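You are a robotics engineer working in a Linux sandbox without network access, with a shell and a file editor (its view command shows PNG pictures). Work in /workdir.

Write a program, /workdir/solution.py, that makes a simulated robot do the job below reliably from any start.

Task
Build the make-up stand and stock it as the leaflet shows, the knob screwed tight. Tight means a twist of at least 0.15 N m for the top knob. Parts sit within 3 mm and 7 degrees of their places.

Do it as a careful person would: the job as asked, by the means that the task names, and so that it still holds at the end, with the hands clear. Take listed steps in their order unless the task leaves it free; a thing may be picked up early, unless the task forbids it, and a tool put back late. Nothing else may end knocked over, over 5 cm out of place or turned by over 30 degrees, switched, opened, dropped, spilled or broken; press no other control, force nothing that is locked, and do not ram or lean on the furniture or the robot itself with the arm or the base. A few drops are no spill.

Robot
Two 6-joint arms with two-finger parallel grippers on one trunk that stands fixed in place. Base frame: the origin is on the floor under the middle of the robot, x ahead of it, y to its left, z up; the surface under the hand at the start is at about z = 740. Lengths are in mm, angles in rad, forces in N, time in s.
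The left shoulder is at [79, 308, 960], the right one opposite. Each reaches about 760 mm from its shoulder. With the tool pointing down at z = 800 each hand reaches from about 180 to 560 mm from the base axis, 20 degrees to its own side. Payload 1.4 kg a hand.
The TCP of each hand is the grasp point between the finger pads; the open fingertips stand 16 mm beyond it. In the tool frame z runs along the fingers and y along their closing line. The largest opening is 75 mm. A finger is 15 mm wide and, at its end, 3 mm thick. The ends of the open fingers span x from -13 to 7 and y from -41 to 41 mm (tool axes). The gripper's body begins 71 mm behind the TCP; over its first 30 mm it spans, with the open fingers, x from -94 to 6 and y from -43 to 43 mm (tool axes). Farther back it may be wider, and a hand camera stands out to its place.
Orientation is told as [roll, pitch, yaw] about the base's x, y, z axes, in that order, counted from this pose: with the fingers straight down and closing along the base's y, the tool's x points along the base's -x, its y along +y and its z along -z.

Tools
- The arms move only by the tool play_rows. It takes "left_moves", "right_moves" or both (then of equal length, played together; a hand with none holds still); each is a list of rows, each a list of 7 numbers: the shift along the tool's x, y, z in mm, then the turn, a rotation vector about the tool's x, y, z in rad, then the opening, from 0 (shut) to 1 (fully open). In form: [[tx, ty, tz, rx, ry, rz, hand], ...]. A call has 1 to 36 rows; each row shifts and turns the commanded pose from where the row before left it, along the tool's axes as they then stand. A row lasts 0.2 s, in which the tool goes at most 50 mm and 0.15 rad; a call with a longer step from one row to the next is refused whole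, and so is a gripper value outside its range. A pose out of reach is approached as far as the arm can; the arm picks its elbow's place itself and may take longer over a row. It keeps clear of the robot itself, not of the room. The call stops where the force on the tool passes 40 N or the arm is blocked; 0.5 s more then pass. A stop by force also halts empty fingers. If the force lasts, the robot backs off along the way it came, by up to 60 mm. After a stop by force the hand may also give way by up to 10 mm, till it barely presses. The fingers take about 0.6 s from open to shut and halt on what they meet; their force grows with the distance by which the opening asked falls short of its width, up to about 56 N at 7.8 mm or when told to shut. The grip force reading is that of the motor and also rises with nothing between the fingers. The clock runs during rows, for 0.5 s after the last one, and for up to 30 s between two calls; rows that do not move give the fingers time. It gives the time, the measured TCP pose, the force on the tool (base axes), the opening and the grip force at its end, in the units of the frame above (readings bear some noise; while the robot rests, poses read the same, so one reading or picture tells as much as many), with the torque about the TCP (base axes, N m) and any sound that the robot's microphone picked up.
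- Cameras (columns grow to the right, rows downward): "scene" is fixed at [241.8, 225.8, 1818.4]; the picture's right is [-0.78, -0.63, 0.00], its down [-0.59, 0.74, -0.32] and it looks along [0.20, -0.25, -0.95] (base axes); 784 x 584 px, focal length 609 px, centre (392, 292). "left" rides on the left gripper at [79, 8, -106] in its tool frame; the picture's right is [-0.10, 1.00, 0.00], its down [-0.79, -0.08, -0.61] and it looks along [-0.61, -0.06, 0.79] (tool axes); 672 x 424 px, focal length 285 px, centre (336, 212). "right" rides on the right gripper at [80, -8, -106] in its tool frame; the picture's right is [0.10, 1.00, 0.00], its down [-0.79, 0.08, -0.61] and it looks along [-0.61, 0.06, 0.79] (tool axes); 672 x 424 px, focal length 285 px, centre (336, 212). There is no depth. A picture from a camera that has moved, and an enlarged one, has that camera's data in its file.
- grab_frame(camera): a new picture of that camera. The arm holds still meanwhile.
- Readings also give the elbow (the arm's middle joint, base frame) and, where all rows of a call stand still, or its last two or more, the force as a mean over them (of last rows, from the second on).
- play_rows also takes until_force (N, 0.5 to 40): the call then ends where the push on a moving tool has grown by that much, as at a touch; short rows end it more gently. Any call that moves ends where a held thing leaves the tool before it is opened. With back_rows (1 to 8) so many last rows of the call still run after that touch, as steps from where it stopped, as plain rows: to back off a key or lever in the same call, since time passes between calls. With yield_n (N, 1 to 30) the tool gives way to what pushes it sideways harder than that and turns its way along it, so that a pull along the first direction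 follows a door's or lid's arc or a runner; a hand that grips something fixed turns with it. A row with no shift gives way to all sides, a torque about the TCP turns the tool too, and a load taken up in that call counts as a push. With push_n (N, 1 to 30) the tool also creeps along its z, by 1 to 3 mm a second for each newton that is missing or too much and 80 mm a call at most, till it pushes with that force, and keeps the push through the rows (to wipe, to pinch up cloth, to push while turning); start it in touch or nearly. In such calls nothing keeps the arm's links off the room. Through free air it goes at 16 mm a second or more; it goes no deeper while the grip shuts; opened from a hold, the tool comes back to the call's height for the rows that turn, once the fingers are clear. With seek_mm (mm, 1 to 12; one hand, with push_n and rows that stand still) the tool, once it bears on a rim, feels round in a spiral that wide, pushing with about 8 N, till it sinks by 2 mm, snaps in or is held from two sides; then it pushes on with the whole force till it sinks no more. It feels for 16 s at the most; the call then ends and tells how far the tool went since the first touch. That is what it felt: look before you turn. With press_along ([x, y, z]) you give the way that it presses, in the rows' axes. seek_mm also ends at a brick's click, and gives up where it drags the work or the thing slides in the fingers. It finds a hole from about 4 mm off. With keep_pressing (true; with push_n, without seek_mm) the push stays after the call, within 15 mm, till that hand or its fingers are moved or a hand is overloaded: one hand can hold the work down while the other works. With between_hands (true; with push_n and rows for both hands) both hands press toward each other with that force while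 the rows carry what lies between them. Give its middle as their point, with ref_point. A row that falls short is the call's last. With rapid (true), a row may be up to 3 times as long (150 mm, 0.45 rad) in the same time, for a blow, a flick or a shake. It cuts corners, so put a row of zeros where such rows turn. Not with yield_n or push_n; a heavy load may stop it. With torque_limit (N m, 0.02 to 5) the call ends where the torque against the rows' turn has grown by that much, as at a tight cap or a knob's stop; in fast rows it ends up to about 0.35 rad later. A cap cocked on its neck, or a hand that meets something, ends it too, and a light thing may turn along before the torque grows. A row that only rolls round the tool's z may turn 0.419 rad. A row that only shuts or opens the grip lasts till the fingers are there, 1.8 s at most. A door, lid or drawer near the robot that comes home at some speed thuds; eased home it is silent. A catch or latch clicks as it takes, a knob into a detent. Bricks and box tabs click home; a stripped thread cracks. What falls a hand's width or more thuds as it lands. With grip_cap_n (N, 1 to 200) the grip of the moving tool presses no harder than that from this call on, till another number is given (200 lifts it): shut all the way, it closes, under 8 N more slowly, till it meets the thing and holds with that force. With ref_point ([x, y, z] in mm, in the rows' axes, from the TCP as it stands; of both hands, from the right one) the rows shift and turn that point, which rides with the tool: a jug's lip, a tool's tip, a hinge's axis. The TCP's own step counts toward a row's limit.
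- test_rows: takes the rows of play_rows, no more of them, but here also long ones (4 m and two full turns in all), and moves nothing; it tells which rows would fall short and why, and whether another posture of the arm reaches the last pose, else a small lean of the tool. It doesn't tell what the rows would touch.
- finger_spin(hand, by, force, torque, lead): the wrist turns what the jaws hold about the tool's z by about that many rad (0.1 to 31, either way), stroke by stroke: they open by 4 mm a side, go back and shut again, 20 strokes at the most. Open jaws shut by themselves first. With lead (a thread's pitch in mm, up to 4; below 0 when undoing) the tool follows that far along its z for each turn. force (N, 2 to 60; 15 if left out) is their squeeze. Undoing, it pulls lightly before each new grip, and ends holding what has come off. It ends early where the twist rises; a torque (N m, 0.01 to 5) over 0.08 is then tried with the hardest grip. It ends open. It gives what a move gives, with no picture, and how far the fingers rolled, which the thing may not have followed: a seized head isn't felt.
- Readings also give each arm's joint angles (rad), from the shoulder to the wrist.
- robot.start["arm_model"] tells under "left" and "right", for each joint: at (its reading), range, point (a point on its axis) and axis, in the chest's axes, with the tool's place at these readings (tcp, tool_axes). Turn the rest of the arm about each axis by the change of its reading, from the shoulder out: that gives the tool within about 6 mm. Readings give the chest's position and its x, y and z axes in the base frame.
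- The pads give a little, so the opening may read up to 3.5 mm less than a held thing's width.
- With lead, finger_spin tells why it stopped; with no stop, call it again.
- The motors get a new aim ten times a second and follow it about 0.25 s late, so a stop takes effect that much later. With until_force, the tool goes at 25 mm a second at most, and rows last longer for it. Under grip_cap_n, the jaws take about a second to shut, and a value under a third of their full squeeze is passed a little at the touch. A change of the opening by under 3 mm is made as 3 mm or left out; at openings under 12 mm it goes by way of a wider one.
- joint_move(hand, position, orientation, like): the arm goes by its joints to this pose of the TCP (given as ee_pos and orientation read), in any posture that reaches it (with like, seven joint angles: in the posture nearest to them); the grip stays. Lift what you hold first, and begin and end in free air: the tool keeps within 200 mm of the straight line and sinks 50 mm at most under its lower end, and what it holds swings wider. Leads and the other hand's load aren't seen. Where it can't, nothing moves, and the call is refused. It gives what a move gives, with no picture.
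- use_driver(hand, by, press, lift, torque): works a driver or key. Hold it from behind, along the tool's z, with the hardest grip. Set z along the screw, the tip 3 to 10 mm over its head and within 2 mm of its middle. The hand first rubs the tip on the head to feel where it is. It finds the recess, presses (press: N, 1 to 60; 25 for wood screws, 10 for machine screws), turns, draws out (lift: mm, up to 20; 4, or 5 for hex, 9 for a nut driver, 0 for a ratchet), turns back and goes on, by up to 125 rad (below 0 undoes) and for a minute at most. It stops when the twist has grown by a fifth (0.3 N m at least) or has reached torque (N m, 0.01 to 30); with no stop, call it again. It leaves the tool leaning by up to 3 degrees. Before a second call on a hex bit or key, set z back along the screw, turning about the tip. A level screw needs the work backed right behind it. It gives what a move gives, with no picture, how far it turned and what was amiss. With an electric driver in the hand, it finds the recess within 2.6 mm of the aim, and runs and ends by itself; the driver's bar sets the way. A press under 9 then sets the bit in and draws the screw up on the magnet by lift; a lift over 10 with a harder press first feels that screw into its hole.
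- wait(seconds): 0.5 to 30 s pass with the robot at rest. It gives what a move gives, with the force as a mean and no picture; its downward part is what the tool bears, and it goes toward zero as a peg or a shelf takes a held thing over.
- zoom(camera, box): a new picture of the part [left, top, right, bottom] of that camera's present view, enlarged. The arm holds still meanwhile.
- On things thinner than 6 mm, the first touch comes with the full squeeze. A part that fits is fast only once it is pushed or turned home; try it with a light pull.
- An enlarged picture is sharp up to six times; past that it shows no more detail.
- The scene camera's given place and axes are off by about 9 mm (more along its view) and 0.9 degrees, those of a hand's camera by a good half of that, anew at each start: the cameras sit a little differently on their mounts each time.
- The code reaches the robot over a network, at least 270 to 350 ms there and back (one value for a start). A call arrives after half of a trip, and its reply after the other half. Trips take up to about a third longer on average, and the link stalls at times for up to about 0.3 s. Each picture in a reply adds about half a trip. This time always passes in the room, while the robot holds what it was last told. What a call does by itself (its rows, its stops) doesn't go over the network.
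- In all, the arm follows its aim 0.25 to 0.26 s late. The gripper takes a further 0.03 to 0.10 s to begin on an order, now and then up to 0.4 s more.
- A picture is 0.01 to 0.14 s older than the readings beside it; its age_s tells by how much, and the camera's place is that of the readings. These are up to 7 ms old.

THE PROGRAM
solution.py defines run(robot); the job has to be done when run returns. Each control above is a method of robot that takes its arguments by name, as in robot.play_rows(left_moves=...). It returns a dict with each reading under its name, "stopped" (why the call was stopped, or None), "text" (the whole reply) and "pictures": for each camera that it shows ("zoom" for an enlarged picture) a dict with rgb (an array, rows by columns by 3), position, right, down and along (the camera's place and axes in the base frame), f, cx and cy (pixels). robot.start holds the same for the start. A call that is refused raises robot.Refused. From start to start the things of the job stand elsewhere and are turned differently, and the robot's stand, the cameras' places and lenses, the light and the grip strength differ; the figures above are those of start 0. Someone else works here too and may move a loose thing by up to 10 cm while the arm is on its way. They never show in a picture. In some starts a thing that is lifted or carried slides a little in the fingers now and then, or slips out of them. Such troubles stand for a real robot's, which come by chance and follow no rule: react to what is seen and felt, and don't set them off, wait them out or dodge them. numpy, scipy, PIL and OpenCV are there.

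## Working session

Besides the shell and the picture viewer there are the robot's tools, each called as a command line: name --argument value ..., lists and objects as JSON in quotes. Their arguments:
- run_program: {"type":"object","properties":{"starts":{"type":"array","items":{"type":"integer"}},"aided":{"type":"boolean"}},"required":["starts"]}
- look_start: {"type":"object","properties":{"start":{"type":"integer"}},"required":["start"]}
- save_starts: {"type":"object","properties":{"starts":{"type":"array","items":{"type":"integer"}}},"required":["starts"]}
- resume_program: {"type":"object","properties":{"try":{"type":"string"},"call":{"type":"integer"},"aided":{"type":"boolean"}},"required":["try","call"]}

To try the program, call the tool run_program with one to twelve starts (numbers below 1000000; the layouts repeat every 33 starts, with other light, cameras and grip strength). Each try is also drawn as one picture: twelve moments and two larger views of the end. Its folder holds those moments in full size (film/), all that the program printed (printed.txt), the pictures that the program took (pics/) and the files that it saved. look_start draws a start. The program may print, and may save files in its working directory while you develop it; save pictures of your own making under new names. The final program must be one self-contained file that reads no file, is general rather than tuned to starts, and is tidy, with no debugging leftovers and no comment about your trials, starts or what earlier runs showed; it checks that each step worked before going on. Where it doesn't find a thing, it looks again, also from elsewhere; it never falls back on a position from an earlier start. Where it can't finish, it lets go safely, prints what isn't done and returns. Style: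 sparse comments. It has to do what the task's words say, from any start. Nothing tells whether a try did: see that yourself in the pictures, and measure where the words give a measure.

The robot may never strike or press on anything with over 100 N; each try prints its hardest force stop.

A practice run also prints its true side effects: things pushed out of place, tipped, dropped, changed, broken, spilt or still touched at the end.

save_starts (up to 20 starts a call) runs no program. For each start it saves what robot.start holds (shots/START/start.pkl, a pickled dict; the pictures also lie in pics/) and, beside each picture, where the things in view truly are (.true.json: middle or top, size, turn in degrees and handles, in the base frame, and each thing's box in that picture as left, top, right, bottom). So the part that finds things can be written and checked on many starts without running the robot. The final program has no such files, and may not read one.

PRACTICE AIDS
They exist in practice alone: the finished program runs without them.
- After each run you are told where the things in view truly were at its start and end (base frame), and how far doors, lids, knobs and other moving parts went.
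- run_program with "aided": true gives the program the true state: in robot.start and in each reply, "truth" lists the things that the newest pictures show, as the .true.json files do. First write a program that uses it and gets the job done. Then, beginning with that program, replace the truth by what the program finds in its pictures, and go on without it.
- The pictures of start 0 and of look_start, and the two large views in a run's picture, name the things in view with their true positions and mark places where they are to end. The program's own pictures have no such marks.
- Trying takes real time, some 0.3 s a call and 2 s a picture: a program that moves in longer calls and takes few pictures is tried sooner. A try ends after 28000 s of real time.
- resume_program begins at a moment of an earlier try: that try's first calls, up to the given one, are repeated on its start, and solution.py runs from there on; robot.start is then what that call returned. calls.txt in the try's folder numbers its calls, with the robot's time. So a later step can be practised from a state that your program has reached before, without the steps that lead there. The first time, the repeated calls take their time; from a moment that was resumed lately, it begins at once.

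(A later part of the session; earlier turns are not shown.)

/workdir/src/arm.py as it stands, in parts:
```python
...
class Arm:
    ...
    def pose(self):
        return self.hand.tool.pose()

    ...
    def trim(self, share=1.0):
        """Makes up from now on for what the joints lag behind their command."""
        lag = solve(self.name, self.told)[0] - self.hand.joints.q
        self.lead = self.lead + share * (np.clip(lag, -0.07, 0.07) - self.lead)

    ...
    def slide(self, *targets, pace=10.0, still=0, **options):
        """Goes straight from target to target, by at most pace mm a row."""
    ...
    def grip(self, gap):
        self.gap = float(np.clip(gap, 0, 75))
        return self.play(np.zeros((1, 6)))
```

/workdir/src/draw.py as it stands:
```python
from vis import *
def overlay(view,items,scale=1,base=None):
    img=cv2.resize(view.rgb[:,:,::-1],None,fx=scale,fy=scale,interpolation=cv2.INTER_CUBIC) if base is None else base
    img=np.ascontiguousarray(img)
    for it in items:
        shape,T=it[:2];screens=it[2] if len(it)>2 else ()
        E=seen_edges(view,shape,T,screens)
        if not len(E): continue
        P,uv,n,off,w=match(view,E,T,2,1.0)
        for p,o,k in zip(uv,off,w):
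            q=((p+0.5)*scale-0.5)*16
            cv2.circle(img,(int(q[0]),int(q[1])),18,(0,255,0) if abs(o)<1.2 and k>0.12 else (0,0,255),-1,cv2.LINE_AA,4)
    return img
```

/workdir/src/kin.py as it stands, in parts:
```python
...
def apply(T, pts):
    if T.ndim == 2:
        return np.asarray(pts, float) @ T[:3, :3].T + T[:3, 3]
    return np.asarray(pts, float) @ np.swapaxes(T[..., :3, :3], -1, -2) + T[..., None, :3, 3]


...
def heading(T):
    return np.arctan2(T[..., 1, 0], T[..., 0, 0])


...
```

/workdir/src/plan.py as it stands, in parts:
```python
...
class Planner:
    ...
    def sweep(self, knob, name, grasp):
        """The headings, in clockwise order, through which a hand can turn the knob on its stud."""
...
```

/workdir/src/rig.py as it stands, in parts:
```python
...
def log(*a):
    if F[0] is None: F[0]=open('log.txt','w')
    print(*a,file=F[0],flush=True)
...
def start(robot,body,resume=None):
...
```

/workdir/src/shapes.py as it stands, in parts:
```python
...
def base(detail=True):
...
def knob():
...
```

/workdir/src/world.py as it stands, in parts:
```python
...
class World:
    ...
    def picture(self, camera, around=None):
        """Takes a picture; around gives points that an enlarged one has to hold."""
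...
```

```bash
cd /workdir; cut -c1-250 runs/020_start8/log.txt | grep -vE '^  c' ; grep -E '^  c' runs/020_start8/log.txt | tail -n 12 | cut -c1-350
```

```text
left [  51.5   46.5   41.5   36.5   31.5   26.5   21.5   16.5   11.5    6.5    1.5   -3.5   -8.5  -13.5  -18.5  -23.5  -28.5  -33.5  -38.5  -43.5  -48.5  -53.5  -58.5  -63.5  -68.5  -73.5  -78.5  -83.5
  -88.5  -93.5  -98.5 -103.5 -108.5 -113.5 -118.5]
  p136 left f404 sma:0.93/392/s0/d0.5 kno:0.96/48/s1/d0.7
## c411 t779 stroke 0 h 5.88 [430.5  56.1 740. ] -3.7 [-0.1  0.5 -1.2]
    tq [0.0, -0.04, 0.1] [ 1.7  1.5 -1.7] -117.11741139797508
CHECKPOINT 417 real 37
  p137 left f403 sma:0.93/379/s0/d0.5 kno:0.94/48/s1/d0.8
## c418 t802 stroke 1 h 5.26 [430.5  56.2 740. ] -3.7 [-0.5  0.  -0.3]
    tq [-0.03, 0.0, 0.05] [ 1.4  0.9 -3.3] -116.62063736594848
CHECKPOINT 424 real 81
  p138 left f402 sma:0.92/378/s1/d0.8 kno:0.85/48/s1/d0.7
## c425 t826 stroke 2 h 4.75 [430.8  56.6 740. ] -3.6 [ 0.1 -0.3 -0.5]
    tq [0.19, 0.3, 0.06] [ 1.3  1.3 -2.7] -116.59058788132502
CHECKPOINT 431 real 122
  p139 left f401 sma:0.92/380/s0/d0.6 kno:0.92/48/s1/d0.8
## c432 t848 stroke 3 h 4.16 [430.5  56.4 740. ] -3.6 [ 0.   0.5 -1.1]
    tq [-0.05, 0.26, 0.06] [ 0.2  0.6 -1.3] -116.36878302966097
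CHECKPOINT 438 real 169
  p140 left f399 sma:0.93/374/s1/d1.2 kno:0.96/48/s1/d0.9
## c439 t871 stroke 4 h 3.49 [430.1  55.9 740. ] -3.7 [-0.2  1.2 -0.5]
    tq [0.03, 0.25, 0.05] [ 1.4  0.9 -1.3] -116.53609759245168
CHECKPOINT 445 real 228
  p141 left f400 sma:0.93/378/s0/d0.9 kno:0.88/48/s1/d0.7
## c446 t894 stroke 5 h 2.93 [430.3  56.3 740. ] -3.6 [-0.5 -0.3 -0.8]
    tq [-0.07, 0.27, 0.06] [ 0.9  0.2 -2.5] -116.4211914742298
CHECKPOINT 452 real 287
  p142 left f397 sma:0.93/372/s1/d0.6 kno:0.92/48/s1/d0.8
## c453 t917 stroke 6 h 2.31 [430.6  56.7 740. ] -3.6 [-0.   0.9  0.1]
    tq [0.29, 0.42, 0.09] [-0.1  0.4 -2.4] -116.18060796418106
CHECKPOINT 459 real 340
  p143 left f397 sma:0.92/379/s0/d0.5 kno:0.85/48/s1/d0.8
## c460 t939 stroke 7 h 1.73 [430.8  56.9 740. ] -3.6 [ 0.6 -0.3 -0.9]
    tq [0.16, 0.13, 0.15] [-2.8 -0.6 -3.1] -116.5124923808577
CHECKPOINT 466 real 395
  p144 left f396 sma:0.28/384/s12/d4.3 kno:0.90/48/s8/d5.0
## c467 t963 stroke 8 h 1.16 [428.1  55.5 740. ] -3.7 [-3.4 -0.9 -0.7]
    tq [-0.05, -0.04, 0.56] [-1.4  3.7 -1.6] -114.53086162349076
CHECKPOINT 473 real 443
  p145 left f395 sma:0.17/379/s3/d2.5 kno:0.98/48/s21/d8.3
## c474 t985 stroke 9 h 1.39 [427.5  60.9 740. ] -3.7 [ 5.8 -5.2 -0. ]
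    tq [-0.1, -0.34, -0.17] [ 0.9  1.2 -2.5] 50.09674977098437
time_s: 989.8
left_ee_pos: [439.3, 53.1, 889.5]
left_orientation: [-0.05, -0.239, 0.887]
left_ft_force: [-8.1, 4.9, -0.4]
left_ft_torque: [-0.1, -0.34, -0.17]
left_finger_gap: 28.1
left_finger_force: 50.0
left_joint angles: [0.567, 0.689, 0.0, 1.234, 1.138, 1.801, 1.44]
left_elbow: [219.0, 199.2, 1164.0]
right_ee_pos: [228.7, -472.0, 991.0]
right_orientation: [0.005, -0.063, -0.77]
right_ft_force: [-0.9, 0.5, -0.9]
right_ft_torque: [0.02, -0.02, -0.03]
right_finger_gap: 48.9
right_finger_force: 0.1
right_joint angles: [-0.794, -0.009, 0.0, 1.78, 1.307, 1.564, -0.026]
right_elbow: [72.9, -312.9, 1224.0]
left joints allow a turn about the tool's z of: [3.665, -0.524]
chest position: [0.0, 0.1, 960.0]
chest axes: [[1.0, 0.0, 0.0], [0.0, 1.0, 0.0], [0.0, 0.0, 1.0]]
stopped in row 4 (left hand): the torque grew by the amount asked; the commanded pose is now the measured one
CHECKPOINT 477 real 454
left [ 0.1 -0.7  0.4  2.5  1.3  0.   0.5  0.6  0.8] [ 1.7  0.1 -0.3]
right [ 0.1  0.2 -0.2  2.8  0.3  1.3  0.1  0.3  0. ] [1.1 0.4 1.2]
  c464 t953 play l n1 [437.9  44.2 890.6] F [-7.5  2.3 -0.9] gap 52.0 0.1  
  c465 t961 play l n36 [440.8  47.  891.9] F [-7.2  5.5 -0.6] gap 52.0 0.0  
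  c466 t963 play l n2 [440.8  47.  891.9] F [-6.5  4.9 -0.9] gap 52.0 0.0  
  c468 t965 play l n2 [437.6  45.  890.2] F [-6.1  5.9 -2.3] gap 52.0 0.1  
  c469 t966 play l n1 [438.5  44.9 890.4] F [ 7.4 -5.3  7.1] gap 28.3 49.9  
  c470 t974 play l n35 [435.8  45.6 889.7] F [-6.4  4.1  0.6] gap 27.8 49.7 {'torque_limit': np.float64(0.2)} 
  c471 t975 play l n1 [436.8  45.7 888.8] F [-6.7  4.  -1.5] gap 51.7 0.0  
  c472 t984 play l n36 [440.2  46.2 890.3] F [-7.5  5.1 -1. ] gap 51.7 0.0  
  c473 t985 play l n2 [440.2  46.2 890.3] F [-7.7  5.6 -1.1] gap 51.7 0.1  
  c475 t987 play l n2 [439.2  54.5 889.6] F [-2.5  1.6 -1.7] gap 51.7 0.2  
  c476 t988 play l n1 [440.   54.3 889.8] F [ 6.4 -5.3  2.4] gap 28.1 50.3  
  c477 t990 play l n35 [439.3  53.1 889.5] F [-8.1  4.9 -0.4] gap 28.1 50.0 {'torque_limit': np.float64(0.2)} stopped in row 4 (left hand): the torque grew by the amount asked; the commanded pose is now the measured one
```

```bash
cd /workdir; cat > solution.py <<'E'
import sys;sys.path.insert(0,'/workdir/src')
from rig import *
def tr():
    t=ST['truth'];t=t['things'] if isinstance(t,dict) else t
    return [(x['name'][:5],x['centre'],{k:v for k,v in x.items() if k not in('name','centre','size','box','size_mm')}) for x in t if x['name'] in('top knob','small tier')]
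def body(j):
    w=j.world;knob=w.one('knob');base=w.one('base');tier=w.one('small tier')
    name='left';g=GRASPS['knob'][1];arm=j.arms[name];A=j.plan.sweep(knob,name,g)
    def aim(a,dz=0): return pose(rz(a),apply(base.pose(),(120+1.6+dz)*UP))@g.T
    def pic(): w.picture(name,apply(knob.pose(),CUBE*(18,18,18)+10*UP));log('   ',tr())
    for s in range(2):
        pic()
        arm.trim(.4);arm.slide(aim(A[0]),still=1)
        arm.grip(0)
        for k in range(3,len(A),3):
            r=arm.slide(aim(A[k-1],-1),aim(A[k],-1),pace=30,still=1);log('    tq',r[name+'_ft_torque'],r[name+'_ft_force'],'%.1f'%np.degrees(heading(arm.pose()@inv(g.T))))
            pic()
        if s==0:
            arm.grip(52)
            arm.slide(*(aim(a) for a in A[::-2]),pace=47,still=3)
def run(robot): start(robot,body,resume=('020_start8',459))
E
```

```text
(no output)
```

resume_program --try "020_start8" --call 459 --aided true

```text
start 8: the program ran to its end; ended at 1008 s after 53 calls; force stops 0; side effects: mo knob is still touched; picture: runs/021_start8/film.png
truly, at the start (base frame, mm): large tier middle [481.0, 228.0, 750.0], turned -87.0 degrees; small tier middle [414.0, -126.0, 753.0], turned -179.0 degrees; divider panel middle [418.0, 425.0, 786.0], turned -60.0 degrees; night cream jar middle [313.0, 436.0, 759.0], turned 61.0 degrees; nail varnish bottle middle [270.0, -229.0, 774.0], turned -148.0 degrees; navy lipstick middle [490.0, -356.0, 776.0], turned -28.0 degrees; divider panel middle [451.0, 445.0, 786.0], turned -60.0 degrees; night cream jar middle [286.0, 344.0, 759.0], turned -147.0 degrees; nail varnish bottle middle [429.0, -320.0, 774.0], turned -173.0 degrees; navy lipstick middle [582.0, -284.0, 776.0], turned 42.0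 degrees; divider panel middle [484.0, 464.0, 786.0], turned -60.0 degrees; night cream jar middle [590.0, -31.0, 759.0], turned 42.0 degrees; nail varnish bottle middle [466.0, -266.0, 774.0], turned 58.0 degrees; navy lipstick middle [642.0, -196.0, 776.0], turned 24.0 degrees; divider panel middle [517.0, 483.0, 786.0], turned -60.0 degrees; night cream jar middle [292.0, -112.0, 759.0], turned -62.0 degrees
truly, at the end (base frame, mm): large tier middle [443.0, 54.0, 764.0], turned 141.0 degrees; small tier middle [443.0, 54.0, 847.0], turned 144.0 degrees; divider panel middle [406.0, 84.0, 796.0], turned 141.0 degrees; night cream jar middle [435.0, 110.0, 777.0], turned 123.0 degrees; nail varnish bottle middle [270.0, -229.0, 774.0], turned -148.0 degrees; navy lipstick middle [490.0, -356.0, 776.0], turned -28.0 degrees; divider panel middle [474.0, 92.0, 796.0], turned -128.0 degrees; nail varnish bottle middle [429.0, -320.0, 774.0], turned -173.0 degrees; navy lipstick middle [582.0, -284.0, 776.0], turned 42.0 degrees; nail varnish bottle middle [466.0, -266.0, 774.0], turned 58.0 degrees; navy lipstick middle [642.0, -196.0, 776.0], turned 24.0 degrees; nail varnish bottle middle [398.0, -255.0, 774.0], turned -128.0 degrees; navy lipstick middle [283.0, -298.0, 776.0], turned -153.0 degrees; top knob middle [443.0, 54.0, 875.0], turned 130.0 degrees; leaflet middle [778.0, 113.0, 873.0], turned -80.0 degrees; divider rack middle [460.0, 450.0, 751.0], turned -60.0 degrees
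missing [] seated 10 real 222 512 166
```

```bash
cd /workdir; grep -vE '^  c' runs/021_start8/log.txt | cut -c1-200 | sed "s/'turned_deg'://g; s/'handles'.*}//" | head -60
```

```text
    [('small', [443.0, 53.0, 847.0], {'yaw': -94.0, 'tilt': 0, 'foot_top_z': [834.0, 860.0]}), ('top k', [443.0, 52.0, 875.0], {'yaw': 90.0, 'tilt': 0, 'foot_top_z': [860.0, 890.0]})]
    tq [-0.03, -0.07, 0.04] [4.5, -3.9, 8.0] 37.9
    [('small', [443.0, 53.0, 847.0], {'yaw': -94.0, 'tilt': 0, 'foot_top_z': [834.0, 860.0]}), ('top k', [443.0, 52.0, 875.0], {'yaw': 76.0, 'tilt': 0, 'foot_top_z': [860.0, 890.0]})]
    tq [0.02, 0.02, 0.12] [4.6, -3.7, 8.1] 23.1
    [('small', [443.0, 53.0, 847.0], {'yaw': -94.0, 'tilt': 0, 'foot_top_z': [834.0, 860.0]}), ('top k', [443.0, 52.0, 875.0], {'yaw': 62.0, 'tilt': 0, 'foot_top_z': [860.0, 890.0]})]
    tq [0.34, 0.09, 0.08] [5.3, -4.5, 6.1] 8.0
    [('small', [443.0, 53.0, 847.0], {'yaw': -94.0, 'tilt': 0, 'foot_top_z': [834.0, 860.0]}), ('top k', [443.0, 52.0, 875.0], {'yaw': 46.0, 'tilt': 0, 'foot_top_z': [860.0, 890.0]})]
    tq [-0.24, 0.03, 0.08] [2.5, -1.5, 4.2] -6.9
    [('small', [443.0, 53.0, 847.0], {'yaw': -94.0, 'tilt': 0, 'foot_top_z': [834.0, 860.0]}), ('top k', [443.0, 52.0, 875.0], {'yaw': 32.0, 'tilt': 0, 'foot_top_z': [860.0, 890.0]})]
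    tq [-0.12, 0.07, 0.07] [-2.0, 1.0, 1.2] -21.8
    [('small', [443.0, 53.0, 847.0], {'yaw': -94.0, 'tilt': 0, 'foot_top_z': [834.0, 860.0]}), ('top k', [443.0, 52.0, 875.0], {'yaw': 17.0, 'tilt': 0, 'foot_top_z': [860.0, 890.0]})]
    tq [-0.03, -0.02, 0.1] [-6.5, 4.1, -0.9] -36.9
    [('small', [443.0, 53.0, 847.0], {'yaw': -94.0, 'tilt': 0, 'foot_top_z': [834.0, 860.0]}), ('top k', [443.0, 52.0, 875.0], {'yaw': 2.0, 'tilt': 0, 'foot_top_z': [860.0, 890.0]})]
    tq [-0.04, 0.08, 0.11] [-3.8, 2.9, 1.4] -51.9
    [('small', [443.0, 53.0, 847.0], {'yaw': -94.0, 'tilt': 0, 'foot_top_z': [834.0, 860.0]}), ('top k', [443.0, 52.0, 875.0], {'yaw': -13.0, 'tilt': 0, 'foot_top_z': [860.0, 890.0]})]
    tq [-0.09, 0.33, 0.09] [-1.6, 1.1, 4.4] -66.6
    [('small', [443.0, 53.0, 847.0], {'yaw': -94.0, 'tilt': 0, 'foot_top_z': [834.0, 860.0]}), ('top k', [443.0, 52.0, 875.0], {'yaw': -28.0, 'tilt': 0, 'foot_top_z': [860.0, 890.0]})]
    tq [-0.06, 0.2, 0.07] [-6.0, 3.4, 0.1] -81.7
    [('small', [443.0, 53.0, 847.0], {'yaw': -94.0, 'tilt': 0, 'foot_top_z': [834.0, 860.0]}), ('top k', [443.0, 52.0, 875.0], {'yaw': -43.0, 'tilt': 0, 'foot_top_z': [860.0, 890.0]})]
    tq [0.05, 0.26, 0.14] [-5.6, 3.1, -0.1] -96.8
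    [('small', [443.0, 53.0, 847.0], {'yaw': -94.0, 'tilt': 0, 'foot_top_z': [834.0, 860.0]}), ('top k', [443.0, 52.0, 875.0], {'yaw': -58.0, 'tilt': 0, 'foot_top_z': [860.0, 890.0]})]
    tq [0.0, -0.04, 0.16] [-6.8, 4.1, 0.4] -111.8
    [('small', [443.0, 53.0, 847.0], {'yaw': -94.0, 'tilt': 0, 'foot_top_z': [834.0, 860.0]}), ('top k', [443.0, 52.0, 875.0], {'yaw': -73.0, 'tilt': 0, 'foot_top_z': [860.0, 890.0]})]
    [('small', [443.0, 53.0, 847.0], {'yaw': -94.0, 'tilt': 0, 'foot_top_z': [834.0, 860.0]}), ('top k', [443.0, 52.0, 875.0], {'yaw': -73.0, 'tilt': 0, 'foot_top_z': [860.0, 890.0]})]
    tq [-0.17, -0.2, 0.34] [4.6, -4.6, 4.9] 39.5
    [('small', [442.0, 53.0, 847.0], {'yaw': -94.0, 'tilt': 0, 'foot_top_z': [834.0, 860.0]}), ('top k', [443.0, 52.0, 875.0], {'yaw': -85.0, 'tilt': 0, 'foot_top_z': [860.0, 890.0]})]
    tq [0.16, 0.06, 0.6] [5.4, -5.6, 4.9] 25.7
    [('small', [442.0, 53.0, 847.0], {'yaw': -94.0, 'tilt': 0, 'foot_top_z': [834.0, 860.0]}), ('top k', [443.0, 52.0, 875.0], {'yaw': -96.0, 'tilt': 0, 'foot_top_z': [860.0, 890.0]})]
    tq [-0.22, -0.19, 0.29] [-3.3, 1.6, -1.3] 10.8
    [('small', [444.0, 54.0, 847.0], {'yaw': -102.0, 'tilt': 0, 'foot_top_z': [834.0, 860.0]}), ('top k', [444.0, 54.0, 875.0], {'yaw': -112.0, 'tilt': 0, 'foot_top_z': [860.0, 890.0]})]
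    tq [0.03, 0.03, 0.66] [6.4, -4.8, 4.4] -3.4
    [('small', [446.0, 54.0, 847.0], {'yaw': -114.0, 'tilt': 0, 'foot_top_z': [834.0, 860.0]}), ('top k', [446.0, 53.0, 875.0], {'yaw': -124.0, 'tilt': 0, 'foot_top_z': [860.0, 890.0]})]
    tq [-0.19, -0.06, 0.4] [-6.5, 4.5, -0.2] -20.1
    [('small', [446.0, 53.0, 847.0], {'yaw': -129.0, 'tilt': 0, 'foot_top_z': [834.0, 860.0]}), ('top k', [446.0, 53.0, 875.0], {'yaw': -141.0, 'tilt': 0, 'foot_top_z': [860.0, 890.0]})]
    tq [-0.11, 0.01, 0.32] [-4.1, 0.3, -0.7] -34.2
    [('small', [445.0, 52.0, 847.0], {'yaw': -143.0, 'tilt': 0, 'foot_top_z': [834.0, 860.0]}), ('top k', [445.0, 52.0, 875.0], {'yaw': -155.0, 'tilt': 0, 'foot_top_z': [860.0, 890.0]})]
    tq [-0.09, -0.01, 0.57] [-6.2, 3.2, 0.4] -49.2
    [('small', [445.0, 52.0, 847.0], {'yaw': -157.0, 'tilt': 0, 'foot_top_z': [834.0, 860.0]}), ('top k', [444.0, 51.0, 875.0], {'yaw': -169.0, 'tilt': 0, 'foot_top_z': [860.0, 890.0]})]
    tq [-0.02, 0.04, 0.7] [3.6, -3.0, 4.1] -63.5
    [('small', [444.0, 51.0, 847.0], {'yaw': -171.0, 'tilt': 0, 'foot_top_z': [834.0, 860.0]}), ('top k', [443.0, 51.0, 875.0], {'yaw': 177.0, 'tilt': 0, 'foot_top_z': [860.0, 890.0]})]
    tq [0.04, -0.02, 0.62] [-5.0, 1.7, 0.4] -79.3
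    [('small', [442.0, 52.0, 847.0], {'yaw': 174.0, 'tilt': 0, 'foot_top_z': [834.0, 860.0]}), ('top k', [442.0, 52.0, 875.0], {'yaw': 161.0, 'tilt': 0, 'foot_top_z': [860.0, 890.0]})]
    tq [-0.03, 0.0, 0.54] [-6.9, 3.2, -0.9] -94.8
    [('small', [442.0, 53.0, 847.0], {'yaw': 159.0, 'tilt': 0, 'foot_top_z': [834.0, 860.0]}), ('top k', [442.0, 53.0, 875.0], {'yaw': 146.0, 'tilt': 0, 'foot_top_z': [860.0, 890.0]})]
    tq [0.01, -0.01, 0.46] [-7.7, 2.3, -0.3] -110.4
    [('small', [443.0, 54.0, 847.0], {'yaw': 144.0, 'tilt': 0, 'foot_top_z': [834.0, 860.0]}), ('top k', [443.0, 54.0, 875.0], {'yaw': 130.0, 'tilt': 0, 'foot_top_z': [860.0, 890.0]})]
left [ 0.1 -0.7  0.4  2.5  1.3  0.   0.5  0.6  0.8] [ 1.7  0.1 -0.3]
right [ 0.1  0.2 -0.2  2.8  0.3  1.3  0.1  0.3  0. ] [1.1 0.4 1.2]
```

```bash
cd /workdir; nproc
cat tmp/h1.py; cat tmp/fake.py; grep -n 'jar' runs/015_start6/log.txt | grep -E '\?jar|d[0-9][0-9]' | cut -c1-400 | head
```

```text
2
import sys;sys.path.insert(0,'/workdir/src');sys.path.insert(0,'/workdir/tmp')
from plan import *
import os,pickle,json,time
np.set_printoptions(precision=1,suppress=True,linewidth=170)
class R: pass
def load(s):
    r=R();r.start=pickle.load(open(f'../shots/{s}/start.pkl','rb'));w=World(r)
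    for k,T in pickle.load(open(f'lay{s}.pkl','rb')): w.things.append(Thing(w.filter,k,None,T,np.zeros(6)))
    r=w.one('rack')
    for t in w.all('panel'): t.parent,t.T=r,inv(r.T)@t.T
    return w
if __name__=='__main__':
  for s in map(int,sys.argv[1:]):
    w=load(s);p=Planner(w);p.mark_ground();t=time.time();o=[]
    for kind in('large tier','panel','jar','small tier','knob','varnish','lipstick')[:int(os.environ.get('K',7))]:
        free=seats(w,kind);todo=w.all(kind);oo=[]
        while todo:
            m=p.next_move(todo,free) if len(oo)<12 else None
            if m and not any(m.seat is f for f in free):
                W=m.thing.T;m.thing.T=m.seat.T
                oo.append(f"S[{m.hand[0]}{(m.seat.T-W)[:2,3].round()}{np.degrees(wrap(heading(m.seat.T)-heading(W))):.0f}]" if m.thing.kind=='base' else f"R[{m.hand[0]}{np.degrees(np.pi-tilt(m.grasp.T)):.0f}]");continue
            if m:
                th,seat=m.thing,m.seat
                oo.append(f"{m.hand[0]}{np.degrees(np.pi-tilt(m.grasp.T)):.0f}{'e' if m.grasp.width>60 else ''}:{m.score:.0f}")
            else:
                th,seat=todo[0],free[0];oo.append('X' if p.options([th]) else 'P')
            th.reset(seat.parent,seat.T,np.zeros(6));th.seat=seat;todo.remove(th);free=[f for f in free if f is not seat]
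        o.append(' '.join(oo))
    print(s,'%.0fs'%(time.time()-t),' | '.join(o))
import sys;sys.path.insert(0,'/workdir/src');sys.path.insert(0,'/workdir')
import os;os.makedirs('/workdir/tmp/fk',exist_ok=True);os.chdir('/workdir/tmp/fk')
from kin import *
import pickle,cv2,solution
class Fake:
    class Refused(Exception): pass
    def __init__(s,n):
        s.start=pickle.load(open(f'/workdir/shots/{n}/start.pkl','rb'));s.r={k:v for k,v in s.start.items() if k!='pictures'};s.r.update(stopped=None,text='')
        s.T={h:read_pose(s.start,h) for h in SIDE}
    def play_rows(s,**kw):
        for h in SIDE:
            for row in kw.get(h+'_moves',[]):
                assert norm(row[:3])<=50 and norm(row[3:6])<=.15,row
                s.T[h]=nudge(s.T[h],row[:6]);s.r[h+'_finger_gap']=row[6]*75
            s.r[h+'_ee_pos']=s.T[h][:3,3].tolist();s.r[h+'_orientation']=Rot.from_matrix(s.T[h][:3,:3]@DOWN).as_euler('ZYX')[::-1].tolist()
        return dict(s.r)
    def joint_move(s,**kw): return dict(s.r)
    def grab_frame(s,camera): return {'pictures':{camera:s.start['pictures'][camera]}}
    def zoom(s,camera,box):
        p=dict(s.start['pictures'][camera]);H,W=p['rgb'].shape[:2];l,t,r,b=box;k=W/(r-l)
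        p['rgb']=cv2.resize(p['rgb'][t:b,l:r],None,fx=k,fy=k);p['f']*=k;p['cx']=(p['cx']-l)*k;p['cy']=(p['cy']-t)*k
        return {'pictures':{'zoom':p}}
solution.run(Fake(int(sys.argv[1])))
8:  p4 scene f1155 ?bas:0.85/1.0/0.51 ?bas:0.44/0.8/0.28 bas:0.85/209/s1/d2.8 ?lip:0.81/1.0/0.68 ?lip:0.50/0.4/0.41 lip:0.91/96/s0/d0.6 ?var:0.73/0.9/0.66 ?var:0.74/0.9/0.63 var:0.83/88/s0/d0.4 var:0.85/86/s0/d0.7 ?jar:0.73/1.0/0.51 ?jar:0.72/1.0/0.49 jar:0.82/95/s0/d1.7 jar:0.81/95/s0/d1.4 ?kno:0.75/1.0/0.68 kno:0.95/44/s0/d0.0
9:  p5 scene f1117 ?lar:0.93/1.0/0.67 lar:0.95/620/s11/d5.6 ?rac:0.95/1.0/0.32 ?rac:0.68/1.0/0.23 ?rac:0.67/1.0/0.23 rac:0.99/290/s2/d0.1 ?jar:0.71/1.0/0.51 ?jar:0.61/1.0/0.45 jar:0.80/96/s0/d1.4 jar:0.69/97/s0/d0.9
11:  p6 right f285 lar:0.65/548/s2/d24.3 rac:0.91/240/s1/d1.5 sma:0.99/518/s5/d5.4 bas:0.89/209/s2/d1.8 kno:0.97/38/s1/d0.8 pan:0.97/38/s0/d0.2 pan:0.84/38/s0/d0.6 pan:0.90/39/s0/d0.6 pan:0.96/49/s0/d0.2 jar:0.83/95/s1/d1.2 jar:0.85/95/s1/d1.3 jar:0.82/97/s1/d0.9 jar:0.83/96/s0/d0.8 var:0.86/87/s0/d0.2 var:0.93/86/s0/d0.6 lip:0.88/96/s3/d2.0 lip:0.89/54/s0/d0.5
190:  p54 left f285 lar:0.86/276/s2/d1.7 sma:1.00/365/s1/d0.8 bas:0.89/96/s1/d0.6 kno:0.96/48/s0/d0.4 pan:0.92/60/s1/d0.5 pan:0.86/59/s2/d0.6 pan:0.89/18/s1/d0.3 pan*:0.87/30/s0/d0.4 jar:0.07/96/s0/d0.2 var:0.89/82/s0/d0.5 var:0.84/69/s0/d0.4 lip:0.90/96/s0/d0.3 ?jar:0.76/1.0/0.48 jar:0.84/95/s0/d0.1
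```

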